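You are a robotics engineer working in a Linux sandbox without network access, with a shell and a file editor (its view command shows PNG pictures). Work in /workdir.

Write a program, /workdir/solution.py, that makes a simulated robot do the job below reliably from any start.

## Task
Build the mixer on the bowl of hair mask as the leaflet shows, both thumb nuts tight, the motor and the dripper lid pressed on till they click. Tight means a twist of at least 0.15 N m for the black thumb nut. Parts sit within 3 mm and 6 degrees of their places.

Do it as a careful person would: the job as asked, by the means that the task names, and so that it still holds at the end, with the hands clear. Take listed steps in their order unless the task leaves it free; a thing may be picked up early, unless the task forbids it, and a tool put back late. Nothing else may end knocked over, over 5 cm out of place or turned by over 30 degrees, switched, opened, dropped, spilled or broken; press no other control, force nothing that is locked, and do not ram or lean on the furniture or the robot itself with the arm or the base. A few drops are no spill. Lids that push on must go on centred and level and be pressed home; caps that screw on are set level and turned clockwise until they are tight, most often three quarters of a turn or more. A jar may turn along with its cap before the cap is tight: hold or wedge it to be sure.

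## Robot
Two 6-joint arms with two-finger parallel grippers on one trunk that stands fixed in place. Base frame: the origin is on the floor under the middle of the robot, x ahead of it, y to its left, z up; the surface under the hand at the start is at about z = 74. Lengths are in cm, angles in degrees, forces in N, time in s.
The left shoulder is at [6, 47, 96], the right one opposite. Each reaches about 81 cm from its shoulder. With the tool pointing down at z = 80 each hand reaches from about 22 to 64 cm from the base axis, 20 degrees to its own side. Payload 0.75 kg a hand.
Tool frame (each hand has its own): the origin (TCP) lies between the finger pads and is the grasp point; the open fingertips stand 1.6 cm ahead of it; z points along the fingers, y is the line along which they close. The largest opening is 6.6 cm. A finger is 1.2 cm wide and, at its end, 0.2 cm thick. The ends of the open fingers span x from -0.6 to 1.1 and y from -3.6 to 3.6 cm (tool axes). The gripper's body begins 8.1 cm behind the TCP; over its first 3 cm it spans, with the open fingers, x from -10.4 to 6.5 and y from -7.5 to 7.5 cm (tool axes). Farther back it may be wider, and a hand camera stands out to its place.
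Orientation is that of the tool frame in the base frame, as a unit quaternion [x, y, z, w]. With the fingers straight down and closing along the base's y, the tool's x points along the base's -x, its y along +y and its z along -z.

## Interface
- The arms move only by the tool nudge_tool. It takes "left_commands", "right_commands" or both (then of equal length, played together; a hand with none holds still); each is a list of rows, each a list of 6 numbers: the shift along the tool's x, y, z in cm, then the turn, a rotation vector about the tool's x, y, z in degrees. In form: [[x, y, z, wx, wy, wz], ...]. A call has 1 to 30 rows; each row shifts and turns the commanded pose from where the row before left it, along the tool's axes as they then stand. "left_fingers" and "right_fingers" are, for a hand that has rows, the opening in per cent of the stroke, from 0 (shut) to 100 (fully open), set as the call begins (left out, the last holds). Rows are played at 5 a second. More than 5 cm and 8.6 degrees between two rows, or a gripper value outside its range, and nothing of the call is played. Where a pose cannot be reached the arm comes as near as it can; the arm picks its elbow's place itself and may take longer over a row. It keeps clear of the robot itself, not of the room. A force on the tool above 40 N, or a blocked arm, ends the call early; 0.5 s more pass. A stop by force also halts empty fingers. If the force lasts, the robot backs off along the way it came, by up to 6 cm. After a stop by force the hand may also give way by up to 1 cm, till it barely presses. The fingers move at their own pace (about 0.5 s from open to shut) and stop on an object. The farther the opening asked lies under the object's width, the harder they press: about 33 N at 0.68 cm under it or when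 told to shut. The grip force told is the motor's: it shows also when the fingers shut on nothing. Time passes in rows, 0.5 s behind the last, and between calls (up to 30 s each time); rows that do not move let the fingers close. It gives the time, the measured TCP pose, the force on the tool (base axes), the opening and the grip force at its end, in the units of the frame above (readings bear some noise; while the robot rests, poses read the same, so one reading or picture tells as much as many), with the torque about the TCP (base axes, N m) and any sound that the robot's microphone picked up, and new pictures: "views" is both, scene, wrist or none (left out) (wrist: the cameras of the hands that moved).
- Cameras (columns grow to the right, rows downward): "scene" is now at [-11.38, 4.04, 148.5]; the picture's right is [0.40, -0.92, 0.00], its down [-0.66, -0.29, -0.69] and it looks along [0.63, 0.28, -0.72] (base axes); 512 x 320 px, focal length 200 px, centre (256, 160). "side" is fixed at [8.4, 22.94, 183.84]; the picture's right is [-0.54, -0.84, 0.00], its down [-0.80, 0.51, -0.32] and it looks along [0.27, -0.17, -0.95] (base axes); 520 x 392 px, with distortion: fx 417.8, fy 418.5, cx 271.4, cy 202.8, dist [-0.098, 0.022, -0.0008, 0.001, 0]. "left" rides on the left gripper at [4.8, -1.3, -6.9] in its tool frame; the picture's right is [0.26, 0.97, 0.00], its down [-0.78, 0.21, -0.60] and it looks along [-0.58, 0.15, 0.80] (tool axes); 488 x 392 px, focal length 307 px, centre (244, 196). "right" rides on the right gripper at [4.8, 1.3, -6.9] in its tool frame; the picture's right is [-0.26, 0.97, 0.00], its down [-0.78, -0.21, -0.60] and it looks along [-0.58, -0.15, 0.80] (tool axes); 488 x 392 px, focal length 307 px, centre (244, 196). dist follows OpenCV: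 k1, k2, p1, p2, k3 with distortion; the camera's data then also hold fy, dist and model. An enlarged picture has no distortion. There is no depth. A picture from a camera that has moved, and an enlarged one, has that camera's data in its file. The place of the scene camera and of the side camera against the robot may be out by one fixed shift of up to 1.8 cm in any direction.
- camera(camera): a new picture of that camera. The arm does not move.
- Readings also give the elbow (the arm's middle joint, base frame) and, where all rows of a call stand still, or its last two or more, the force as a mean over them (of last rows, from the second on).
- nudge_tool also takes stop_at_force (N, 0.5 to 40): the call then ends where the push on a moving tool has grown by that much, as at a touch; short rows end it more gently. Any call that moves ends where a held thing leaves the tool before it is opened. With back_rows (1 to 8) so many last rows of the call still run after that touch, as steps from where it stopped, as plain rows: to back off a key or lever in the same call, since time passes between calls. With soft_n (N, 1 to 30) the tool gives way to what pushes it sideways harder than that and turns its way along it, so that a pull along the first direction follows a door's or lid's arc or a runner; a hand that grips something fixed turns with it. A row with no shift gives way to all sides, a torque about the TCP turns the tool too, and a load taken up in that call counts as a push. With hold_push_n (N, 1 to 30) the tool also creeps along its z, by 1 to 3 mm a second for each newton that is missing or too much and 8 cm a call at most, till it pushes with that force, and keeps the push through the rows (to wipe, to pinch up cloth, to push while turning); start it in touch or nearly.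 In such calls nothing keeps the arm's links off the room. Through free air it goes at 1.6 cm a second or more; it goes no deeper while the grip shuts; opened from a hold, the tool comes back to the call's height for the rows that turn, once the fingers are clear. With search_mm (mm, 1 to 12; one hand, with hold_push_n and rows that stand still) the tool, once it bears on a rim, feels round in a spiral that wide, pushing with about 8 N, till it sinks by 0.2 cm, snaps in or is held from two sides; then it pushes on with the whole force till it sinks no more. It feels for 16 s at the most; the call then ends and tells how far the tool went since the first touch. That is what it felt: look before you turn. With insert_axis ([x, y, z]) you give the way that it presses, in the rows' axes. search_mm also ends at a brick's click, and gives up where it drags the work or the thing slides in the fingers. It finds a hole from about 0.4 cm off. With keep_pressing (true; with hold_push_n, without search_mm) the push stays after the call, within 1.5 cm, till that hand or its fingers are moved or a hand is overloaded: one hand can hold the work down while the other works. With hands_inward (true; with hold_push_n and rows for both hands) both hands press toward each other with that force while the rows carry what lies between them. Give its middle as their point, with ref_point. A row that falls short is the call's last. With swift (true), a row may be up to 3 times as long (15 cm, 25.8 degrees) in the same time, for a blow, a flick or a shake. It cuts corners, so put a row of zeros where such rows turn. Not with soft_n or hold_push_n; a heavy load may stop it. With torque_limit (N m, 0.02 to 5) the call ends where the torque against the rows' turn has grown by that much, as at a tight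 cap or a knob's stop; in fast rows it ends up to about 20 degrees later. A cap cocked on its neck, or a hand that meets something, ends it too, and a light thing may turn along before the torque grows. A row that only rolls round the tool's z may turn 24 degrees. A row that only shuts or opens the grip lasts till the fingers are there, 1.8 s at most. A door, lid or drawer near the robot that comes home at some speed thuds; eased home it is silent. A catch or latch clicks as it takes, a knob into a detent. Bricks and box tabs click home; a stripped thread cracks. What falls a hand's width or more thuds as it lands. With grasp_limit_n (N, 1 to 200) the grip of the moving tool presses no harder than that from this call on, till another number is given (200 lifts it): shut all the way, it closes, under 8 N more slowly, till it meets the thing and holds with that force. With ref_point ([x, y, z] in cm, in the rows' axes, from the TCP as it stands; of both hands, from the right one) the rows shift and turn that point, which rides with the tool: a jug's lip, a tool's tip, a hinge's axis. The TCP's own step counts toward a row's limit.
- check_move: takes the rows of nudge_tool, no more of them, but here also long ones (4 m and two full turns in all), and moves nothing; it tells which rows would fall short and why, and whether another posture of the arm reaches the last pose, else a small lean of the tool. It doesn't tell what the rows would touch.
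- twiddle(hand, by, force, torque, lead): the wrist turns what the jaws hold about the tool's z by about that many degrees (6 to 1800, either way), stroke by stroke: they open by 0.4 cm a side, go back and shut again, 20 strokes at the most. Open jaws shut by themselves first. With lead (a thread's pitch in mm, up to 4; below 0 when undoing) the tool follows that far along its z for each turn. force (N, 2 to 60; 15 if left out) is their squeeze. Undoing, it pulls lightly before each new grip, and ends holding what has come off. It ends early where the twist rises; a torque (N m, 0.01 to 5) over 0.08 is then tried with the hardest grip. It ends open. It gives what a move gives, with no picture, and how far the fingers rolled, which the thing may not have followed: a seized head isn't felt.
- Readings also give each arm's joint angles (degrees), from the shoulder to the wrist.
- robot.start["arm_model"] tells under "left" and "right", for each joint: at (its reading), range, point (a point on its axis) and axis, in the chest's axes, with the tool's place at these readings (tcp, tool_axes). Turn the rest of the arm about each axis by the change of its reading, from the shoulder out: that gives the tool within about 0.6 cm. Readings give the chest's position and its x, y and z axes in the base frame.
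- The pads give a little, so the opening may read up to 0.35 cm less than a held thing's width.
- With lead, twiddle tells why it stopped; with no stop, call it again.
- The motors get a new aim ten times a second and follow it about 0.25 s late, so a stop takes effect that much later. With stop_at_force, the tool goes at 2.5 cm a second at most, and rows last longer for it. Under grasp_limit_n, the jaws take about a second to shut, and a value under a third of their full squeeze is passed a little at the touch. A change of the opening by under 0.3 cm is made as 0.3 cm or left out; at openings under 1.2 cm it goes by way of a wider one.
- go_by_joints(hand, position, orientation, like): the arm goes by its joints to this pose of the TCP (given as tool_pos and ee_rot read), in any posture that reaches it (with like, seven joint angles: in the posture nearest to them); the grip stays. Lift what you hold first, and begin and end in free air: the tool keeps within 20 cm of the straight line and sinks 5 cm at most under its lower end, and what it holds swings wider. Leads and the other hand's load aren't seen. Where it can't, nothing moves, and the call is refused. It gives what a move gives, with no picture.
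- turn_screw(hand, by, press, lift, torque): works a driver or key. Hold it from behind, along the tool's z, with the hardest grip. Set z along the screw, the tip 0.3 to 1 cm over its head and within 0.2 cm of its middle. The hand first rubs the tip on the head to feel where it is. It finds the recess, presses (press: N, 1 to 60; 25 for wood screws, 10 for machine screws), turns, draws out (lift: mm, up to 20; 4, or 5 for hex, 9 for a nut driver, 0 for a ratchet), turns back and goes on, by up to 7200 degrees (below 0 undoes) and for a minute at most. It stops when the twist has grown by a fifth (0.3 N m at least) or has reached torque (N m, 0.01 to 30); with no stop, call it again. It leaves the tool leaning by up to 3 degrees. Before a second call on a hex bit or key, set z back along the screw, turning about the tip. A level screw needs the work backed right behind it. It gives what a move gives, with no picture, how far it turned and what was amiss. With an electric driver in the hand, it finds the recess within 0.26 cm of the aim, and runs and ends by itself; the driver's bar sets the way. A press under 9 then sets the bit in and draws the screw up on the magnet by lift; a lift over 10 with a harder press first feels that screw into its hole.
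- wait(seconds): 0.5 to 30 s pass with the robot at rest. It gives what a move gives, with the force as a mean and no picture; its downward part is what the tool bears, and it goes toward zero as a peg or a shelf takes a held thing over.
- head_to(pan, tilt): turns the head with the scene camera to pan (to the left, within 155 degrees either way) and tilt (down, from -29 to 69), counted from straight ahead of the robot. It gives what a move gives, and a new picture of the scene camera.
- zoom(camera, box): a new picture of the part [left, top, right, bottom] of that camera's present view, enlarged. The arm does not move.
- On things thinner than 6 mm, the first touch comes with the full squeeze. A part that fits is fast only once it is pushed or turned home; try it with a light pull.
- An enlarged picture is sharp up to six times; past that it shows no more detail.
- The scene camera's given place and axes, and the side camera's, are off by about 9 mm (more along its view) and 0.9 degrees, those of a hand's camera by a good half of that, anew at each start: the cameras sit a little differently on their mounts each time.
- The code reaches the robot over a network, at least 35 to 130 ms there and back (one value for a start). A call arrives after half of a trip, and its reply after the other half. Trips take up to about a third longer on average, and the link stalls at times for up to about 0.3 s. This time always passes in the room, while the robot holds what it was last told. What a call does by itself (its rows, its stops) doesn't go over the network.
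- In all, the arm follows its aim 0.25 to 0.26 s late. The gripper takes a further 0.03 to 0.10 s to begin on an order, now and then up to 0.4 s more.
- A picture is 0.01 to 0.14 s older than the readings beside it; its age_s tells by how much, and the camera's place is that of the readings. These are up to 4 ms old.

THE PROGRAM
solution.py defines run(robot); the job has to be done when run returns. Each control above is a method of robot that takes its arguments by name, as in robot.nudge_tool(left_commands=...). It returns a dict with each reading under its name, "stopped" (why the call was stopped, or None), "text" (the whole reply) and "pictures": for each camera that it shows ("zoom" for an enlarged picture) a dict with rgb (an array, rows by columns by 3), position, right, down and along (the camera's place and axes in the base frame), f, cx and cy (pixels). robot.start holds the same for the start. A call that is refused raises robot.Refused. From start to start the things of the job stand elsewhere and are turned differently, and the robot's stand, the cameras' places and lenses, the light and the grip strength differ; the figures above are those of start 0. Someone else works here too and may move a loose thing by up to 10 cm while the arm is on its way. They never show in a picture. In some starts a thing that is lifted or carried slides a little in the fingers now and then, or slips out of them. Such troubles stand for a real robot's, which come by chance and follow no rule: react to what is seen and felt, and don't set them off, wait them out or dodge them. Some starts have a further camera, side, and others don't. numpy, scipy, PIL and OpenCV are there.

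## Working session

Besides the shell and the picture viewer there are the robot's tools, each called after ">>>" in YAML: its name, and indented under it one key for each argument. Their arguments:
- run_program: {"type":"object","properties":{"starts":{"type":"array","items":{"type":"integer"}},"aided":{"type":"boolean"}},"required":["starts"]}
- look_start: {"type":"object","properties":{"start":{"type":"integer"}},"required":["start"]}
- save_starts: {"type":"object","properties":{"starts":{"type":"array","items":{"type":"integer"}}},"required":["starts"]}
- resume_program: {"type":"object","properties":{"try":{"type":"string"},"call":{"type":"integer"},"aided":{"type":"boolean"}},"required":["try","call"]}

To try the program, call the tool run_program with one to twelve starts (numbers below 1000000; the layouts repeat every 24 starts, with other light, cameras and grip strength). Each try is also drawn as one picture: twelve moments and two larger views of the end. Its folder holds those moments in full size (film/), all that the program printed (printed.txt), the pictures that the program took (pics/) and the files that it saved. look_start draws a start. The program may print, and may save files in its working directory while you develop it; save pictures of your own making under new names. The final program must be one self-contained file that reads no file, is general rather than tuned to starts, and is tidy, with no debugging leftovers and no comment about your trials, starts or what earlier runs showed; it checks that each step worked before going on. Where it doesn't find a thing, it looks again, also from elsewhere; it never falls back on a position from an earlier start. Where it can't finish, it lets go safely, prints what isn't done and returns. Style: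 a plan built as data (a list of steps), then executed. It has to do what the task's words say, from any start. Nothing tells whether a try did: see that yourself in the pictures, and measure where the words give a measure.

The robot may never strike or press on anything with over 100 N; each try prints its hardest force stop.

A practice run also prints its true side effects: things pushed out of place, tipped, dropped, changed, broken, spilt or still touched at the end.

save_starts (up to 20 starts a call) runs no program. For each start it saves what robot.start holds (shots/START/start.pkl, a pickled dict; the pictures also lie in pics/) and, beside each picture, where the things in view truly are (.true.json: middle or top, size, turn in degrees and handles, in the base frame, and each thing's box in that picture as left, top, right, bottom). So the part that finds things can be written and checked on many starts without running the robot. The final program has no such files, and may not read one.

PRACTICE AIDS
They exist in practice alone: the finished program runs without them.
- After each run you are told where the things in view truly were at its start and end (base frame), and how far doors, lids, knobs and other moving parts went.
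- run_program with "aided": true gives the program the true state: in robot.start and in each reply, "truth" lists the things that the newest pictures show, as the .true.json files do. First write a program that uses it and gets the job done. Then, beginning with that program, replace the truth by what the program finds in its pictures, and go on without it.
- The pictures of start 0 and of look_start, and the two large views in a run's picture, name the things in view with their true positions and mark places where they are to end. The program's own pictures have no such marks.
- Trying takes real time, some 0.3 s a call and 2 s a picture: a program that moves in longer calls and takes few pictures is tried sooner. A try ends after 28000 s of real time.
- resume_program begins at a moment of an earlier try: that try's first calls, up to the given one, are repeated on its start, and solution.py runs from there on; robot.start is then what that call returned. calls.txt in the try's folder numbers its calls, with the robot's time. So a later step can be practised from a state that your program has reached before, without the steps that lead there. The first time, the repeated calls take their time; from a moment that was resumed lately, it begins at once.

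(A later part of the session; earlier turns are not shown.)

View /workdir/start0/pics/000_side.png

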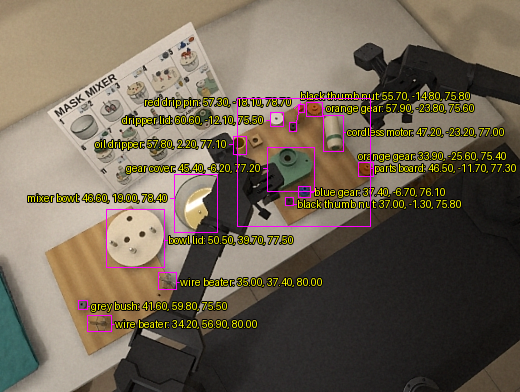

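```bash
cd /workdir; ls runs/041_start29 runs/041_start29/m | head -30; for s in 29 34; do echo == $s; grep -v "m fingers" runs/041_start$s/log.txt | awk '/STEP drip pin/{f=1} f' | cut -c1-200 | head -70; done
```

```text
runs/041_start29:
calls.txt
ck
film
film.png
log.txt
m
pics
printed.txt
solution.py

runs/041_start29/m:
0038_boardwithholders.jpg
0038_boardwithpegs.jpg
0038_bowl.jpg
0038_cover.jpg
0038_lid.jpg
0038_motor.jpg
0059_boardwithholders.jpg
0059_boardwithpegs.jpg
0059_bowl.jpg
0059_cover.jpg
0059_lid.jpg
0059_motor.jpg
0062_bowl.jpg
0064_miss_beater.jpg
0067_beater.jpg
0069_beater.jpg
0075_beater.jpg
0078_beater.jpg
== 29
 883 STEP drip pin
 883  travel left [ 37.   4. 102.  -1.  73.   4.] short -0.5
 885   m l dripper lid score 0.83 seen 309 step [ 0.03  0.01 -0.11  0.03  0.   -0.06] chi 0 true [-0.48  0.31  0.19] tilt 0.3/0
 885   m l bowl score 0.40 seen 11 step [ 0.08 -0.05 -0.14  0.14  0.2   0.04] chi 3 true [-0.48  0.3   0.05] tilt 0.2/0
 885   m l lid score 0.35 seen 97 step [ 0.05  0.05  0.01 -0.59 -0.24  0.48] chi 7 true [-0.36  0.34  0.05] tilt 1.2/0
 885   m l cover score 0.59 seen 146 step [ 0.04 -0.08 -0.07  0.46  0.38 -0.41] chi 10 true [-0.43  0.33  0.02] tilt 0.2/0
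 885   m l dripper score 0.80 seen 29 step [0.02 0.   0.01 0.09 0.01 0.01] chi 1 true [-0.44  0.3   0.13] tilt 0.4/0
 885   m l thumb nut score 0.69 seen 178 step [-0.   -0.03  0.02  0.19  0.16 -0.09] chi 3 true [-0.38  0.37  0.05] tilt 0.4/0
 885   m l thumb nut score 0.68 seen 214 step [ 0.05 -0.06 -0.05  0.09  0.24  0.12] chi 3 true [-0.43  0.32  0.13] tilt 0.3/0
 885  travel left [-20. -15. 100.   0.  85.   4.] short -0.5
 886  travel right [ 37.  40.  62. -10.  67. -78.] short -0.3
 889  travel right [ 57.  55.  43. -44.  94. -29.] short -0.0
 891   m r drip pin score 0.75 seen 70 step [-0.02 -0.06  0.15  0.39  0.07  0.08] chi 0 true [-0.1   0.52 -0.19] tilt 0.4/0
 891   m r drip pin score 0.77 seen 79 step [ 0.26 -0.17 -0.1  -0.05 -0.2   3.34] chi 10 true [-0.13  0.41  0.06] tilt 0.4/0
 891   m r drip pin score 0.76 seen 71 step [ -1.8   -0.4    0.45 -24.66  -3.23 -20.08] chi 37 true [ 0.14  0.74 -0.54] tilt 0.5/0
 891   m FAIL r drip pin score 0.13 seen 78 step [-0.28  0.15  0.35  0.01  0.87  2.  ] chi 7 true [ 0.14  0.74 -0.54] tilt 0.5/0
 891   m r drip pin score 0.75 seen 70 step [-0.02 -0.06  0.15  0.39  0.07  0.08] chi 0 true [-0.1   0.52 -0.19] tilt 0.4/0
 891   m r drip pin score 0.77 seen 79 step [ 0.26 -0.17 -0.1  -0.05 -0.2   3.34] chi 10 true [-0.13  0.41  0.06] tilt 0.4/0
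 891 IDENT drip pin [ 55.37 -12.09  78.76] tilt 0 true [-0.13  0.41  0.06] 0
 891 PICK right drip pin pitch 75 w 1.5 at [ 55.37 -12.09  78.76]
 891  travel right [  12.   58.   70.   83.   75. -125.] short -0.1
 894   m r drip pin score 0.68 seen 60 step [ 0.02  0.31 -0.04 -0.17  0.27 -1.06] chi 11 true [-0.09  0.49  0.05] tilt 0.3/0
 897   settle [ 0.04 -0.04 -0.01 -0.16 -0.25  0.22]
 899   fingers right 0 -> 1.34 33.4
 901   m r drip pin score 0.59 seen 93 step [ 0.1   0.62  0.15  4.64 -0.27 -0.69] chi 11 true [-0.03  0.9   0.13] tilt 4.9/1
 901  travel right [ 60.  62.  27.  47.  31. -49.] short -0.2
 902 FIT right drip pin pitch 70
 906   settle [-0.03 -0.29 -1.01 -1.17  0.47  0.02]
 907   m r drip pin score 0.52 seen 95 step [ 0.03  0.06 -0.    0.    0.06 -0.39] chi 1 true [-0.19  0.82  0.13] tilt 1.1/6
 912   settle [ 0.01  0.02 -0.22  0.05 -0.06 -0.  ]
 913   sink to 5.23 at 5.46 aside [0. 0.] off [ 0.01  0.05  0.    0.2  -0.04 -0.2 ] F [-3.3, -5.1, 4.8] gap 1.34
 914   sink to 4.78 at 5.46 aside [0. 0.] off [0.02 0.11 0.   0.53 0.   0.12] F [-3.0, -6.2, 6.5] gap 1.34
 917   settle [ 0.08 -0.01  0.11 -0.07 -0.18 -0.09]
 918   sink to 5.01 at 5.48 aside [0.08 0.08] off [ 0.19  0.1   0.    0.44  0.04 -0.33] F [2.2, 2.5, 5.5] gap 1.34
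 919   sink to 4.56 at 5.45 aside [0.08 0.08] off [ 0.15  0.18  0.    0.95 -0.12 -0.15] F [4.0, 5.8, 5.2] gap 1.34
 922   settle [-0.08 -0.1  -0.24 -0.49  0.46  0.16]
 923   sink to 4.97 at 5.48 aside [-0.08  0.08] off [ 0.03  0.11  0.    0.49 -0.04  0.2 ] F [12.7, 17.2, -2.6] gap 1.34
 924   sink to 4.52 at 5.46 aside [-0.08  0.08] off [ 0.04  0.24  0.    1.05 -0.11 -0.05] F [5.1, 5.1, 4.8] gap 1.34
 927   settle [-0.21 -0.18 -0.85 -0.97  0.72  0.23]
 928   sink to 4.37 at 5.08 aside [-0.08 -0.08] off [ 0.13  0.12  0.    0.51 -0.2  -0.31] F [10.3, 16.0, -4.6] gap 1.34
 929   sink to 3.92 at 4.78 aside [-0.08 -0.08] off [ 0.24  0.16  0.    0.99 -0.38 -0.26] F [-1.0, 0.0, 3.0] gap 1.34
 932   settle [-0.14  0.06  0.33  0.07 -0.24 -0.05]
 933   sink to 4.33 at 5.29 aside [ 0.08 -0.08] off [ 0.27  0.11  0.    1.   -0.6  -0.21] F [1.8, 1.8, 3.5] gap 1.34
 936   settle [-0.1   0.19  0.69  0.69 -0.    0.15]
 937   sink to 4.84 at 5.01 aside [0.22 0.  ] off [ 0.15  0.02  0.    0.14 -0.22 -0.22] F [-6.7, -9.5, 3.2] gap 1.34
 938   sink to 4.39 at 4.67 aside [0.22 0.  ] off [ 0.24  0.03  0.    0.24 -0.25 -0.34] F [-5.2, -6.6, 4.3] gap 1.34
 939   sink to 3.94 at 3.84 aside [0.22 0.  ] off [ 0.1   0.04  0.    0.15 -0.18 -0.32] F [-5.2, -8.5, 2.4] gap 1.34
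 940   sink to 3.39 at 3.47 aside [0.22 0.  ] off [ 0.04  0.02  0.    0.25 -0.13  0.01] F [3.2, 3.6, 3.1] gap 1.34
 941   sink to 2.94 at 3.07 aside [0.22 0.  ] off [ 0.15  0.    0.    0.14 -0.01 -0.01] F [-6.9, -10.5, 3.7] gap 1.34
 942   sink to 2.49 at 2.95 aside [0.22 0.  ] off [ 0.1   0.15  0.    0.42 -0.03 -0.42] F [1.6, 1.4, 3.8] gap 1.34
 943   sink to 2.04 at 2.26 aside [0.22 0.  ] off [ 0.1   0.02  0.    0.24 -0.02 -0.02] F [-4.4, -5.0, 4.5] gap 1.34
 944   sink to 1.59 at 1.87 aside [0.22 0.  ] off [ 0.08  0.12  0.    0.39  0.   -0.22] F [2.6, 1.8, 3.2] gap 1.34
 945   sink to 1.14 at 1.56 aside [0.22 0.  ] off [ 0.13  0.17  0.    0.64 -0.4  -0.11] F [1.7, 1.1, 3.2] gap 1.34
 946   sink to 0.69 at 0.86 aside [0.22 0.  ] off [-0.01  0.11  0.    0.07 -0.2   0.22] F [0.2, -1.8, 3.4] gap 1.34
 947   sink to 0.24 at 0.57 aside [0.22 0.  ] off [ 0.09  0.19  0.    0.46 -0.12 -0.22] F [5.9, 7.4, 1.5] gap 1.34
 948   sink to -0.20 at 0.55 aside [0.22 0.  ] off [ 0.29  0.2   0.    1.1   0.24 -0.36] F [-3.2, -5.2, 6.0] gap 1.34
 951   settle [ 0.34  0.11  0.25  0.53 -0.32 -0.34]
 952   sink to 0.10 at 0.58 aside [0.16 0.16] off [ 0.28  0.04  0.    0.52 -0.19 -0.26] F [-5.2, -7.5, 5.2] gap 1.34
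 953   sink to -0.20 at 0.57 aside [0.16 0.16] off [ 0.31  0.09  0.    0.79  0.03 -0.6 ] F [-3.7, -6.2, 7.9] gap 1.34
 956   settle [ 0.02  0.   -0.1   0.07 -0.15 -0.14]
 957   sink to 0.12 at 0.82 aside [0.   0.22] off [-0.06  0.21  0.    0.46 -0.49  0.32] F [-3.0, -4.7, 4.5] gap 1.34
 958   sink to -0.20 at 0.58 aside [0.   0.22] off [ 0.15  0.17  0.    0.59 -0.22 -0.08] F [-1.5, -2.4, 5.3] gap 1.34
 959   sink to -0.35 at 0.58 aside [0.   0.22] off [ 0.27  0.28  0.    1.19 -0.33 -0.26] F [5.8, 7.3, 3.4] gap 1.34
 962   settle [ 0.1  -0.01 -0.21 -0.04  0.1  -0.06]
 963   sink to 0.12 at 0.56 aside [-0.16  0.16] off [ 0.1   0.12  0.    0.56 -0.01 -0.24] F [8.2, 10.6, -1.1] gap 1.34
 964   sink to -0.20 at 0.58 aside [-0.16  0.16] off [ 0.06  0.15  0.    0.66 -0.43  0.06] F [5.1, 7.8, 2.7] gap 1.34
 965   sink to -0.35 at 0.58 aside [-0.16  0.16] off [-0.08  0.23  0.    0.67 -0.48  0.42] F [-4.5, -11.4, 6.0] gap 1.34
 968   settle [ 0.07 -0.08 -0.28 -0.2  -0.23 -0.01]
 969   sink to 0.05 at 0.79 aside [-0.22  0.  ] off [ 0.1   0.04  0.    0.37 -0.26 -0.03] F [-7.6, -12.0, 5.7] gap 1.34
 972   settle [-0.06  0.14  0.29  0.32 -0.24  0.38]
== 34
 886 STEP drip pin
 886  travel right [ -5. -15. 100.   0.  85.  12.] short -0.2
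 887  travel left [41. 32. 60. -1. 89. 41.] short -0.5
 889   m l dripper lid score 0.77 seen 307 step [-0.02  0.05  0.07  0.01 -0.   -0.08] chi 1 true [0.24 0.29 0.02] tilt 0.0/0
 889   m l cover score 0.60 seen 105 step [ 0.01  0.05  0.02 -0.04 -0.11  0.1 ] chi 1 true [ 0.23  0.29 -0.04] tilt 0.2/0
 889   m l dripper score 0.63 seen 29 step [-0.08 -0.07  0.15  0.06 -0.05 -0.01] chi 3 true [0.25 0.3  0.05] tilt 0.2/0
 889   m l thumb nut score 0.33 seen 29 step [ 0.12  0.05 -0.14  0.03  0.01  0.05] chi 0 true [0.25 0.29 0.02] tilt 0.1/0
 889  travel left [-20. -15. 100.   0.  85.  41.] short -0.5
 890  travel right [23. 49. 46. 14. 80. 21.] short -0.4
 893  travel right [ 49.  53.  41. -30.  89.  50.] short -0.0
 895   m r drip pin score 0.70 seen 71 step [-0.07 -0.02  0.17  0.16 -0.37  0.02] chi 0 true [ 0.39  0.34 -0.18] tilt 0.4/0
 895   m r drip pin score 0.76 seen 72 step [ 0.21 -0.21 -0.08 -0.02  0.16 -3.88] chi 7 true [0.31 0.31 0.  ] tilt 0.3/0
 895   m r drip pin score 0.69 seen 71 step [ 0.52 -0.82  0.31  6.12 16.65  4.96] chi 6 true [ 0.43  0.37 -0.31] tilt 0.5/0
 895   m r drip pin score 0.76 seen 72 step [ 0.19 -0.25  0.04 -0.04  0.14  0.21] chi 9 true [ 0.39  0.3  -0.06] tilt 0.4/0
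 895   m r drip pin score 0.70 seen 71 step [-0.07 -0.02  0.17  0.16 -0.37  0.02] chi 0 true [ 0.39  0.34 -0.18] tilt 0.4/0
 895   m r drip pin score 0.76 seen 72 step [ 0.21 -0.21 -0.08 -0.02  0.16 -3.88] chi 7 true [0.31 0.31 0.  ] tilt 0.3/0
 895 IDENT drip pin [ 60.21 -16.69  78.7 ] tilt 0 true [0.31 0.31 0.  ] 0
 895 PICK right drip pin pitch 60 w 1.5 at [ 60.21 -16.69  78.7 ]
 895  travel right [ 49.  56.  59. -65.  72. 109.] short -0.2
 897   m r drip pin score 0.74 seen 65 step [ 0.09 -0.08 -0.07 -0.04  0.29 -4.4 ] chi 3 true [ 0.34  0.29 -0.02] tilt 0.1/0
 899   settle [ 0.03  0.06 -0.03 -0.27  0.32  0.22]
 901   fingers right 0 -> 1.34 32.8
 903   m r drip pin score 0.54 seen 99 step [ 0.29 -0.22  0.03 -2.13 -3.26 -0.05] chi 2 true [0.58 0.15 0.03] tilt 3.9/0
 903  travel right [ 62.  50.  41. -29.  40.  36.] short -0.2
 904 FIT right drip pin pitch 56
 907   settle [-0.05 -0.   -0.02 -0.01  0.23  0.  ]
 908   m r drip pin score 0.47 seen 98 step [-0.06 -0.06 -0.01 -0.97  1.2  -0.07] chi 2 true [0.48 0.42 0.04] tilt 1.6/4
 909   m r thumb nut score 0.78 seen 147 step [ 0.02 -0.01 -0.02 -0.12  0.09 -0.08] chi 0 true [0.25 0.28 0.02] tilt 0.1/0
 909   m r motor score 0.68 seen 69 step [-0.08 -0.08  0.02  0.26  0.1   0.14] chi 3 true [0.25 0.3  0.04] tilt 0.1/0
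 913   settle [ 0.14 -0.02  0.03 -0.08 -0.3  -0.15]
 914   sink to 5.48 at 5.51 aside [0. 0.] off [-0.02  0.06  0.    0.12 -0.11  0.12] F [9.3, 19.3, -0.9] gap 1.34
 915   sink to 5.03 at 5.51 aside [0. 0.] off [-0.    0.14  0.    0.32 -0.37  0.21] F [0.4, 2.6, 4.9] gap 1.34
 916   sink to 4.58 at 5.43 aside [0. 0.] off [ 0.19  0.23  0.    0.92 -0.84  0.44] F [-1.2, -0.3, 3.2] gap 1.34
 919   settle [-0.02 -0.13  0.17 -0.22  0.08 -0.17]
 920   sink to 4.98 at 5.42 aside [0.08 0.08] off [-0.04  0.11  0.    0.31 -0.04 -0.02] F [-4.5, -7.0, 4.2] gap 1.34
 921   sink to 4.53 at 5.36 aside [0.08 0.08] off [ 0.23  0.24  0.    1.03 -0.54  0.3 ] F [4.6, 10.1, 7.7] gap 1.33
 924   settle [ 0.03 -0.14 -0.13 -0.17 -0.05 -0.14]
 925   sink to 4.91 at 5.37 aside [-0.08  0.08] off [ 0.1   0.15  0.    0.37 -0.51  0.23] F [-0.2, -0.2, 5.2] gap 1.33
 926   sink to 4.46 at 5.34 aside [-0.08  0.08] off [ 0.14  0.29  0.    0.68 -0.93  0.43] F [1.4, 2.4, 6.3] gap 1.33
 929   settle [-0.01 -0.07 -0.21 -0.4  -0.03  0.01]
 930   sink to 4.88 at 5.33 aside [-0.08 -0.08] off [ 0.09  0.02 -0.   -0.13 -0.47  0.07] F [3.0, 6.5, 4.9] gap 1.33
 931   sink to 4.43 at 4.97 aside [-0.08 -0.08] off [ 0.07  0.2   0.    0.41 -0.48  0.39] F [-3.0, -7.2, 3.4] gap 1.33
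 932   sink to 3.98 at 4.67 aside [-0.08 -0.08] off [ 0.1   0.27  0.    0.78 -0.61  0.55] F [1.5, 3.5, 3.5] gap 1.33
 933   sink to 3.53 at 4.24 aside [-0.08 -0.08] off [ 0.04 -0.04 -0.   -0.02 -0.46  0.18] F [-4.6, -9.9, 3.2] gap 1.33
 934   sink to 3.08 at 4.00 aside [-0.08 -0.08] off [ 0.07  0.17  0.    0.43 -0.82  0.35] F [-4.8, -8.0, 5.8] gap 1.33
 936   settle [-0.   -0.03 -0.07 -0.45 -0.2   0.24]
 937   sink to 3.55 at 3.90 aside [ 0.08 -0.08] off [ 0.13  0.09  0.    0.31 -0.5   0.35] F [2.1, 5.8, 5.1] gap 1.33
 938   sink to 3.10 at 3.74 aside [ 0.08 -0.08] off [ 0.12  0.1   0.    0.57 -0.55 -0.08] F [-1.2, -1.5, 3.5] gap 1.33
 939   sink to 2.65 at 3.47 aside [ 0.08 -0.08] off [ 0.05  0.22  0.    0.68 -0.46  0.41] F [-1.9, -4.4, 5.9] gap 1.33
 942   settle [-0.02  0.08  0.31  0.23 -0.11  0.23]
 943   sink to 3.02 at 3.33 aside [0.22 0.  ] off [-0.04  0.12  0.    0.49 -0.37  0.19] F [1.2, 1.3, 3.9] gap 1.33
 944   sink to 2.57 at 2.82 aside [0.22 0.  ] off [-0.03  0.01  0.    0.31  0.17 -0.08] F [-9.2, -17.8, -0.5] gap 1.33
 945   sink to 2.12 at 2.42 aside [0.22 0.  ] off [-0.    0.09  0.    0.49 -0.18  0.1 ] F [1.1, 2.1, 5.0] gap 1.33
 946   sink to 1.67 at 2.02 aside [0.22 0.  ] off [ 0.06  0.07  0.    0.29 -0.09 -0.11] F [-5.9, -12.3, 2.5] gap 1.33
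 947   sink to 1.22 at 1.65 aside [0.22 0.  ] off [ 0.03  0.19  0.    0.48 -0.17  0.11] F [1.4, 0.9, 4.2] gap 1.33
 948   sink to 0.77 at 1.03 aside [0.22 0.  ] off [-0.13  0.28  0.    0.67 -0.09  0.23] F [-2.1, -4.5, 3.6] gap 1.33
 949   sink to 0.32 at 0.52 aside [0.22 0.  ] off [ 0.07 -0.02  0.    0.29  0.11 -0.2 ] F [0.1, 0.1, 4.2] gap 1.33
 950   sink to -0.13 at 0.45 aside [0.22 0.  ] off [ 0.09  0.29  0.    0.85 -0.43  0.16] F [2.2, 4.1, 5.1] gap 1.33
 951   sink to -0.28 at 0.44 aside [0.22 0.  ] off [ 0.03  0.29  0.    0.48 -0.63  0.47] F [-3.4, -8.2, 4.6] gap 1.33
 952   sink to -0.43 at 0.41 aside [0.22 0.  ] off [ 0.13  0.29  0.    0.78 -0.83  0.05] F [-1.0, -1.4, 5.4] gap 1.33
 955   settle [ 0.03  0.05  0.05  0.19 -0.1   0.1 ]
 956   sink to -0.04 at 0.38 aside [0.16 0.16] off [-0.22  0.26  0.    0.39 -0.23  0.36] F [-5.5, -14.7, 4.6] gap 1.33
 957   sink to -0.20 at 0.46 aside [0.16 0.16] off [ 0.15  0.12  0.    0.28 -0.49 -0.02] F [-2.9, -5.2, 4.1] gap 1.33
 958   sink to -0.35 at 0.45 aside [0.16 0.16] off [ 0.17  0.18  0.    0.52 -0.56  0.1 ] F [-5.9, -9.9, 5.7] gap 1.33
 961   settle [-0.02 -0.06 -0.27 -0.41  0.16  0.26]
 962   sink to -0.07 at 0.42 aside [0.   0.22] off [ 0.06  0.14  0.    0.43 -0.16 -0.01] F [-0.9, -2.5, 4.1] gap 1.33
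 963   sink to -0.22 at 0.39 aside [0.   0.22] off [-0.15  0.28  0.    0.41 -0.43  0.18] F [-1.8, -2.0, 4.6] gap 1.33
 964   sink to -0.37 at 0.38 aside [0.   0.22] off [-0.19  0.52  0.    1.14 -0.33  0.32] F [2.1, 7.2, 5.3] gap 1.33
 965   sink to -0.52 at 0.39 aside [0.   0.22] off [-0.16  0.41  0.    0.77 -0.36  0.28] F [-4.3, -7.5, 4.7] gap 1.33
 968   settle [-0.13 -0.02 -0.22 -0.23  0.46 -0.02]
```

```bash
cd /workdir; for s in 29 34; do echo == $s; grep -v "m fingers" runs/041_start$s/log.txt | awk '/STEP drip pin/{f=1} f' | grep -v -e sink -e settle | cut -c1-180 | tail -n +24 | head -50; ls runs/041_start$s/m | grep -i pin | tr '\n' ' '; done
```

```text
== 29
 901   m r drip pin score 0.59 seen 93 step [ 0.1   0.62  0.15  4.64 -0.27 -0.69] chi 11 true [-0.03  0.9   0.13] tilt 4.9/1
 901  travel right [ 60.  62.  27.  47.  31. -49.] short -0.2
 902 FIT right drip pin pitch 70
 907   m r drip pin score 0.52 seen 95 step [ 0.03  0.06 -0.    0.    0.06 -0.39] chi 1 true [-0.19  0.82  0.13] tilt 1.1/6
1027 MISHAP drip pin: the drip pin does not go on
1028   fingers right 0 -> 1.34 33.0
1029 STEP drip pin
1029  travel right [ 60.  62.  27.  47.  32. -49.] short -0.2
1030 FIT right drip pin pitch 70
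1034   m r drip pin score 0.37 seen 92 step [-0.04 -0.56 -0.07 -4.42 -1.31  2.69] chi 40 true [-0.09  0.95 -0.14] tilt 4.7/17
1034   m r drip pin score 0.45 seen 99 step [  0.01  -0.33   0.12 -11.42   0.91  -0.23] chi 10 true [-0.07  1.02  0.02] tilt 11.6/17
1148 MISHAP drip pin: the drip pin does not go on
1149   fingers right 0 -> 1.34 33.4
1150 STEP drip pin
1150  travel right [ 60.  58.  43.  94.  25. -96.] short -0.2
1151 FIT right drip pin pitch 82
1153   m FAIL r drip pin score 0.54 seen 92 step [ -0.25  -1.06  -0.04 -12.32   2.64   2.65] chi 141 true [-0.11  1.41  0.15] tilt 0.5/12
1153   m r drip pin score 0.55 seen 92 step [ -0.25  -1.07  -0.04 -12.69   2.56   0.78] chi 12 true [-0.37  0.35  0.02] tilt 12.4/12
1154 MISHAP drip pin: the drip pin is not over its place
1155   fingers right 0 -> 1.34 32.9
1155 PUT DOWN right
1155  travel right [  34.   48.   90.   81.   89. -136.] short -0.2
1158   moved red drip pin [32.1, -5.4, 78.5] -66.0 -> [17.2, 4.1, 1.3] -86.0
1158    ! nudge_tool  ['heard: thud']
1158   fingers right 2.5 -> 2.52 0.1
1159   moved red drip pin [17.2, 4.1, 1.3] -86.0 -> [17.8, 4.4, 0.5] 159.0
1159  travel right [ -5. -15. 100.   0.  85. -90.] short -0.2
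1161    ! camera  ['taken']
1173   spot drip pin MISSING [0.18 0.18 0.18]
1173 STEP drip pin
1173 SEARCH drip pin
1173  travel right [ 64.  33.  70. -14.  83. -82.] short -0.4
1175   spot drip pin [ 24.16 -20.71  75.13] tilt 75 true [  6.36 -25.11  74.63] 84 [0.28 0.24 0.16]
1175  travel right [ -5. -15. 100.   0.  85. -81.] short -0.4
1176  travel left [31. 16. 86.  6. 90. -3.] short -0.5
1178   m l dripper lid score 0.83 seen 274 step [ 0.1   0.15 -0.1  -0.48 -0.77 -0.68] chi 7 true [-0.47  0.27  0.16] tilt 0.7/0
1178   m l lid score 0.34 seen 80 step [-0.09 -0.03  0.09  0.03  0.23 -0.49] chi 2 true [-0.32  0.31  0.05] tilt 0.8/0
1178   m l cover score 0.52 seen 99 step [ 0.    0.02 -0.06  0.45 -0.25  1.29] chi 14 true [-0.41  0.32  0.02] tilt 0.3/0
1178   m l thumb nut score 0.63 seen 67 step [-0.12 -0.02  0.17  0.13  0.39 -0.02] chi 4 true [-0.47  0.37  0.06] tilt 0.3/0
1178   m l thumb nut score 0.65 seen 205 step [ 0.   -0.01 -0.02  0.19  0.24  0.06] chi 2 true [-0.42  0.32  0.1 ] tilt 0.2/0
1178  travel left [-20. -15. 100.   0.  85.  -3.] short -0.5
1179  travel right [ 48.  13. 107.   1.  75. -71.] short -0.3
1181   spot drip pin MISSING [0.04]
1181   spot drip pin MISSING [0.2  0.19 0.17]
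1181 MISHAP drip pin: the drip pin is not where it was thought to be
1181  travel right [ -5. -15. 100.   0.  85. -70.] short -0.3
1183    ! camera  ['taken']
1195   spot drip pin MISSING [0.18 0.18 0.18]
1195 STEP drip pin
1195 SEARCH drip pin
0891_drippin.jpg 0894_drippin.jpg 0901_drippin.jpg 0907_drippin.jpg 1034_drippin.jpg 1153_drippin.jpg 1173_miss_drippin.jpg 1181_miss_drippin.jpg 1195_miss_drippin.jpg 1197_miss_drippin.jpg 1205_miss_drippin.jpg 1219_miss_drippin.jpg 1221_miss_drippin.jpg 1223_miss_drippin.jpg 1225_miss_drippin.jpg 1233_miss_drippin.jpg 1247_miss_drippin.jpg 1249_miss_drippin.jpg 1251_miss_drippin.jpg 1253_miss_drippin.jpg 1256_miss_drippin.jpg 1259_miss_drippin.jpg 1261_miss_drippin.jpg 1264_miss_drippin.jpg 1273_miss_drippin.jpg 1276_drippin.jpg 1278_drippin.jpg 1298_miss_drippin.jpg 1300_miss_drippin.jpg 1302_miss_drippin.jpg 1304_miss_drippin.jpg 1306_miss_drippin.jpg 1308_miss_drippin.jpg 1310_miss_drippin.jpg 1312_miss_drippin.jpg 1314_miss_drippin.jpg 1317_miss_drippin.jpg 1320_miss_drippin.jpg 1322_miss_drippin.jpg 1325_miss_drippin.jpg 1327_miss_drippin.jpg 1329_miss_drippin.jpg 1331_miss_drippin.jpg 1333_miss_drippin.jpg 1335_miss_drippin.jpg 1337_miss_drippin.jpg 1339_miss_drippin.jpg 1341_miss_drippin.jpg 1343_miss_drippin.jpg 1345_miss_drippin.jpg 1347_miss_drippin.jpg 1349_miss_drippin.jpg 1351_miss_drippin.jpg 1365_miss_drippin.jpg == 34
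 904 FIT right drip pin pitch 56
 908   m r drip pin score 0.47 seen 98 step [-0.06 -0.06 -0.01 -0.97  1.2  -0.07] chi 2 true [0.48 0.42 0.04] tilt 1.6/4
 909   m r thumb nut score 0.78 seen 147 step [ 0.02 -0.01 -0.02 -0.12  0.09 -0.08] chi 0 true [0.25 0.28 0.02] tilt 0.1/0
 909   m r motor score 0.68 seen 69 step [-0.08 -0.08  0.02  0.26  0.1   0.14] chi 3 true [0.25 0.3  0.04] tilt 0.1/0
1041 MISHAP drip pin: the drip pin does not go on
1042   fingers right 0 -> 1.33 33.2
1043 STEP drip pin
1043  travel right [ 62.  48.  44. -32.  37.  39.] short -0.2
1044 FIT right drip pin pitch 57
1046   m FAIL r drip pin score 0.15 seen 100 step [-0.01  0.04  0.04  1.25  0.3   0.16] chi 5 true [ 1.96  1.61 -0.89] tilt 0.3/40
1046   m r drip pin score 0.36 seen 104 step [ -0.88  -0.91   0.34 -15.21  13.06   2.16] chi 28 true [ 1.06  0.69 -0.77] tilt 19.8/40
1046   m r drip pin score 0.46 seen 103 step [ -1.4   -1.19   0.68 -22.73  26.61   0.59] chi 10 true [ 0.45  0.34 -0.86] tilt 34.7/40
1047   m r thumb nut score 0.56 seen 58 step [ 0.04  0.05 -0.01  0.1  -0.02  0.26] chi 1 true [0.28 0.32 0.02] tilt 0.1/0
1047   m r motor score 0.70 seen 68 step [-0.02 -0.02  0.    0.12  0.14  0.07] chi 1 true [0.15 0.23 0.04] tilt 0.1/0
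1156 MISHAP drip pin: the drip pin does not go on
1157   fingers right 0 -> 1.33 33.0
1158 STEP drip pin
1158  travel right [  46.   53.   59.  118.   46. -125.] short -0.2
1159 FIT right drip pin pitch 92
1163   m r drip pin score 0.36 seen 99 step [ 0.   -0.32 -0.08 -1.21 -0.15  0.26] chi 10 true [ 0.44  0.81 -0.6 ] tilt 1.0/8
1163   m r drip pin score 0.56 seen 98 step [-0.1  -0.66  0.65 -7.94  1.88  1.09] chi 10 true [0.32 0.38 0.07] tilt 7.8/8
1164   m r motor score 0.54 seen 56 step [ 0.06 -0.   -0.   -0.04  0.08 -0.29] chi 1 true [0.2  0.22 0.04] tilt 0.1/0
1269 MISHAP drip pin: the drip pin does not go on
1270   fingers right 0 -> 1.33 33.3
1271 PUT DOWN right
1271  travel right [  30.   53.   93.  101.   95. -145.] short -0.4
1274   fingers right 2.5 -> 2.53 0.0
1275   moved red drip pin [30.0, -10.1, 74.5] -111.0 -> [37.0, -49.4, 1.0] 118.0
1275    ! nudge_tool  ['heard: thud']
1275  travel right [ -5. -15. 100.   0.  85. -90.] short -0.2
1276   moved red drip pin [37.0, -49.4, 1.0] 118.0 -> [39.5, -53.0, 0.7] 125.0
1277    ! camera  ['taken']
1289   spot drip pin MISSING [0.21 0.19 0.19]
1289 STEP drip pin
1289 SEARCH drip pin
1289  travel right [ 54.  11. 111.  -9.  72. -93.] short -0.3
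1291   spot drip pin [33.12 -7.91 77.59] tilt 6 true [-6.38 45.09 76.89] 90 [0.31 0.26 0.16]
1291  travel right [ -5. -15. 100.   0.  85. -90.] short -0.3
1292  travel left [41. 32. 60. -1. 89. 41.] short -0.5
1294   m l dripper lid score 0.76 seen 308 step [-0.03  0.09  0.05  0.02  0.01 -0.26] chi 1 true [0.2  0.35 0.02] tilt 0.1/0
1294   m l bowl score 0.40 seen 21 step [-0.04  0.05 -0.03 -0.06 -0.1  -0.26] chi 3 true [0.14 0.2  0.05] tilt 1.1/0
1294   m l lid score 0.33 seen 58 step [-0.01  0.04  0.05 -0.07 -0.16  0.02] chi 2 true [0.22 0.31 0.05] tilt 0.1/0
1294   m l cover score 0.59 seen 104 step [-0.   -0.02  0.01  0.02 -0.06  0.02] chi 0 true [ 0.27  0.36 -0.04] tilt 0.1/0
1294   m l dripper score 0.63 seen 29 step [-0.04 -0.03  0.1   0.04 -0.01  0.05] chi 1 true [0.21 0.34 0.05] tilt 0.2/0
1294   m l thumb nut score 0.45 seen 54 step [-0.1  -0.05  0.14  0.01  0.09 -0.01] chi 1 true [0.3  0.36 0.02] tilt 0.2/0
1294  travel left [-20. -15. 100.   0.  85.  41.] short -0.5
1295  travel right [ 62.  31.  80. -14.  75. -84.] short -0.3
1297   spot drip pin MISSING [0.04]
1297   spot drip pin MISSING [0.21 0.17 0.15]
1297 MISHAP drip pin: the drip pin is not where it was thought to be
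0895_drippin.jpg 0897_drippin.jpg 0903_drippin.jpg 0908_drippin.jpg 1046_drippin.jpg 1163_drippin.jpg 1289_miss_drippin.jpg 1297_miss_drippin.jpg 1311_miss_drippin.jpg 1313_miss_drippin.jpg 1315_miss_drippin.jpg 1317_miss_drippin.jpg 1319_miss_drippin.jpg 1321_miss_drippin.jpg 1323_miss_drippin.jpg 1326_miss_drippin.jpg 1328_miss_drippin.jpg 1331_miss_drippin.jpg 1333_miss_drippin.jpg 1335_miss_drippin.jpg 1337_miss_drippin.jpg 1340_miss_drippin.jpg 1342_miss_drippin.jpg 1344_miss_drippin.jpg 1347_miss_drippin.jpg 1350_miss_drippin.jpg 1352_miss_drippin.jpg 1354_miss_drippin.jpg 1356_miss_drippin.jpg 1358_miss_drippin.jpg 1360_miss_drippin.jpg 1362_miss_drippin.jpg 1364_miss_drippin.jpg 1366_miss_drippin.jpg 1368_miss_drippin.jpg 1382_miss_drippin.jpg 1389_miss_drippin.jpg 1403_miss_drippin.jpg 1405_miss_drippin.jpg 1408_miss_drippin.jpg 1411_miss_drippin.jpg 1414_miss_drippin.jpg 1417_miss_drippin.jpg 1420_miss_drippin.jpg 1427_miss_drippin.jpg 1430_drippin.jpg 1434_miss_drippin.jpg 1437_drippin.jpg 1451_miss_drippin.jpg 
```

```bash
cd /workdir; for s in 35 36 38 39 33; do echo == $s; grep -v "m fingers" runs/041_start$s/log.txt | awk '/STEP drip pin/{f=1} f' | grep -e PICK -e FIT -e MISHAP -e sink -e SEAT -e PASS -e "fingers " -e '!' | cut -c1-120 | awk '{if($2=="sink"){n++; last=$0} else {if(n)print "  ["n" sinks] last:"last; n=0; print}}' | head -30; done
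```

```text
== 35
 843 PICK right drip pin pitch 45 w 1.5 at [ 55.28 -27.51  78.87]
 850   fingers right 0 -> 1.34 33.1
 853 FIT right drip pin pitch 44
  [15 sinks] last: 875   sink to -0.25 at -0.00 aside [0. 0.] off [-0.04  0.08 -0.    0.2  -0.04  0.07] F [0.6, 0.1, 5.5] gap 1.34
 877   fingers right 2.5 -> 2.54 0.0
 880 SEAT drip pin [ 0.16 -0.07  0.04]
 890 MISHAP The mixer is built.
== 36
1043    ! nudge_tool  ['stops so far: 3, the hardest at 49 N']
1045    ! nudge_tool  ['stops so far: 3, the hardest at 49 N']
1046    ! nudge_tool  ['stops so far: 3, the hardest at 49 N']
1049    ! nudge_tool  ['stops so far: 3, the hardest at 49 N']
1050 PICK right drip pin pitch -60 w 1.5 at [ 60.05 -23.51  78.82]
1051    ! nudge_tool  ['stops so far: 3, the hardest at 49 N']
1052    ! nudge_tool  ['stops so far: 3, the hardest at 49 N']
1054    ! nudge_tool  ['stops so far: 3, the hardest at 49 N']
1055    ! nudge_tool  ['stops so far: 3, the hardest at 49 N']
1056    ! nudge_tool  ['stops so far: 3, the hardest at 49 N']
1057    ! nudge_tool  ['stops so far: 3, the hardest at 49 N']
1058    ! nudge_tool  ['stops so far: 3, the hardest at 49 N']
1059    ! nudge_tool  ['stops so far: 3, the hardest at 49 N']
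1059   fingers right 0 -> 1.35 31.5
1060    ! nudge_tool  ['stops so far: 3, the hardest at 49 N']
1062    ! nudge_tool  ['stops so far: 3, the hardest at 49 N']
1062 FIT right drip pin pitch -60
1063    ! nudge_tool  ['stops so far: 3, the hardest at 49 N']
1064    ! nudge_tool  ['stops so far: 3, the hardest at 49 N']
1065    ! nudge_tool  ['stops so far: 3, the hardest at 49 N']
1066    ! nudge_tool  ['stops so far: 3, the hardest at 49 N']
1069    ! nudge_tool  ['stops so far: 3, the hardest at 49 N']
1070    ! nudge_tool  ['stops so far: 3, the hardest at 49 N']
1071    ! nudge_tool  ['stops so far: 3, the hardest at 49 N']
1072    ! nudge_tool  ['stops so far: 3, the hardest at 49 N']
1073    ! nudge_tool  ['stops so far: 3, the hardest at 49 N']
  [1 sinks] last:1073   sink to 5.37 at 5.23 aside [0. 0.] off [-0.08  0.05 -0.    0.04  0.06 -0.12] F [15.2, 17.1, -0.2] gap 1.35
1074    ! nudge_tool  ['stops so far: 3, the hardest at 49 N']
  [1 sinks] last:1074   sink to 4.78 at 4.94 aside [0. 0.] off [ 0.05 -0.04  0.   -0.02 -0.25  0.01] F [-0.3, -1.0, 3.6] gap 1.35
1075    ! nudge_tool  ['stops so far: 3, the hardest at 49 N']
== 38
 968    ! nudge_tool  ['stops so far: 1, the hardest at 40 N']
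 970    ! nudge_tool  ['stops so far: 1, the hardest at 40 N']
 971    ! nudge_tool  ['stops so far: 1, the hardest at 40 N']
 974    ! nudge_tool  ['stops so far: 1, the hardest at 40 N']
 975 PICK right drip pin pitch -75 w 1.5 at [ 55.57 -17.28  78.69]
 976    ! nudge_tool  ['stops so far: 1, the hardest at 40 N']
 977    ! nudge_tool  ['stops so far: 1, the hardest at 40 N']
 979    ! nudge_tool  ['stops so far: 1, the hardest at 40 N']
 980    ! nudge_tool  ['stops so far: 1, the hardest at 40 N']
 981    ! nudge_tool  ['stops so far: 1, the hardest at 40 N']
 982    ! nudge_tool  ['stops so far: 1, the hardest at 40 N']
 982   fingers right 0 -> 0.0 26.2
 983    ! nudge_tool  ['stops so far: 1, the hardest at 40 N']
 983   fingers right 2.5 -> 2.5 0.1
 984    ! nudge_tool  ['stops so far: 1, the hardest at 40 N']
 984 MISHAP drip pin: the fingers did not get the drip pin
 985    ! nudge_tool  ['stops so far: 1, the hardest at 40 N']
 986    ! nudge_tool  ['stops so far: 1, the hardest at 40 N']
 987    ! nudge_tool  ['stops so far: 1, the hardest at 40 N']
 989    ! nudge_tool  ['stops so far: 1, the hardest at 40 N']
 990    ! nudge_tool  ['stops so far: 1, the hardest at 40 N']
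 993    ! nudge_tool  ['stops so far: 1, the hardest at 40 N']
 994 PICK right drip pin pitch -75 w 1.5 at [ 56.3  -15.43  78.68]
 995    ! nudge_tool  ['stops so far: 1, the hardest at 40 N']
 997    ! nudge_tool  ['stops so far: 1, the hardest at 40 N']
 998    ! nudge_tool  ['stops so far: 1, the hardest at 40 N']
 999    ! nudge_tool  ['stops so far: 1, the hardest at 40 N']
1000    ! nudge_tool  ['stops so far: 1, the hardest at 40 N']
1001    ! nudge_tool  ['stops so far: 1, the hardest at 40 N']
1002    ! nudge_tool  ['stops so far: 1, the hardest at 40 N']
== 39
1002    ! nudge_tool  ['stops so far: 1, the hardest at 40 N']
1004    ! nudge_tool  ['stops so far: 1, the hardest at 40 N']
1005    ! nudge_tool  ['stops so far: 1, the hardest at 40 N']
1008    ! nudge_tool  ['stops so far: 1, the hardest at 40 N']
1009 PICK right drip pin pitch 90 w 1.5 at [ 60.27 -17.44  78.73]
1010    ! nudge_tool  ['stops so far: 1, the hardest at 40 N']
1011    ! nudge_tool  ['stops so far: 1, the hardest at 40 N']
1013    ! nudge_tool  ['stops so far: 1, the hardest at 40 N']
1014    ! nudge_tool  ['stops so far: 1, the hardest at 40 N']
1015    ! nudge_tool  ['stops so far: 1, the hardest at 40 N']
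1016    ! nudge_tool  ['stops so far: 1, the hardest at 40 N']
1017    ! nudge_tool  ['stops so far: 1, the hardest at 40 N']
1017   fingers right 0 -> 2.0 32.7
1018    ! nudge_tool  ['stops so far: 1, the hardest at 40 N']
1018   fingers right 2.5 -> 2.52 0.1
1019    ! nudge_tool  ['stops so far: 1, the hardest at 40 N']
1019 MISHAP drip pin: the fingers did not get the drip pin
1020    ! nudge_tool  ['stops so far: 1, the hardest at 40 N']
1021    ! nudge_tool  ['stops so far: 1, the hardest at 40 N']
1022    ! nudge_tool  ['stops so far: 1, the hardest at 40 N']
1024    ! nudge_tool  ['stops so far: 1, the hardest at 40 N']
1025    ! nudge_tool  ['stops so far: 1, the hardest at 40 N']
1028    ! nudge_tool  ['stops so far: 1, the hardest at 40 N']
1029 PICK right drip pin pitch 90 w 1.5 at [ 58.31 -17.79  78.54]
1030    ! nudge_tool  ['stops so far: 1, the hardest at 40 N']
1031    ! nudge_tool  ['stops so far: 1, the hardest at 40 N']
1032 MISHAP drip pin: the drip pin is not where it was thought to be
1033    ! nudge_tool  ['stops so far: 1, the hardest at 40 N']
1034    ! nudge_tool  ['stops so far: 1, the hardest at 40 N']
1035    ! camera  ['taken']
== 33
 918 PICK right drip pin pitch 90 w 1.5 at [ 54.27 -18.1   78.74]
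 927   fingers right 0 -> 2.02 33.0
 928   fingers right 2.5 -> 2.53 1.0
 929 MISHAP drip pin: the fingers did not get the drip pin
 939 PICK right drip pin pitch 0 w 1.5 at [ 54.07 -18.62  78.68]
 945   fingers right 0 -> 1.31 32.7
 947 PASS right [90, -90, 90, -90, 105, 105, -135, -135]
 957   fingers left 0 -> 1.7 32.8
 958    ! nudge_tool  ['heard: thud']
 958   fingers right 2.2 -> 2.02 0.0
 960 MISHAP drip pin: the drip pin can't be made out in the hand
 961   fingers left 0 -> 1.7 33.4
 962    ! nudge_tool stopped in row 10 (right hand): the force on the tool passed its limit at 40 N (the readings are fr
 963    ! go_by_joints  ['stops so far: 1, the hardest at 40 N']
 964    ! nudge_tool stopped in row 7 (right hand): the force on the tool passed its limit at 40 N (the readings are fro
 964 MISHAP drip pin: the right arm was stopped on its way
 965    ! nudge_tool  ['stops so far: 2, the hardest at 40 N']
 965   fingers left 0 -> 1.63 32.6
 966    ! nudge_tool  ['stops so far: 2, the hardest at 40 N']
 967    ! nudge_tool stopped in row 8 (left hand): the force on the tool passed its limit at 42 N (the readings are from
 969    ! nudge_tool  ['stops so far: 3, the hardest at 42 N']
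 970    ! go_by_joints  ['stops so far: 3, the hardest at 42 N']
 971    ! nudge_tool  ['stops so far: 3, the hardest at 42 N']
 971 FIT left drip pin pitch 90
 972    ! nudge_tool  ['stops so far: 3, the hardest at 42 N']
 973 MISHAP drip pin: the drip pin can't be made out in the hand
 974    ! nudge_tool  ['stops so far: 3, the hardest at 42 N']
 974   fingers left 0 -> 0.0 23.8
 975    ! nudge_tool  ['stops so far: 3, the hardest at 42 N']
 975   fingers left 2.5 -> 2.5 0.0
```

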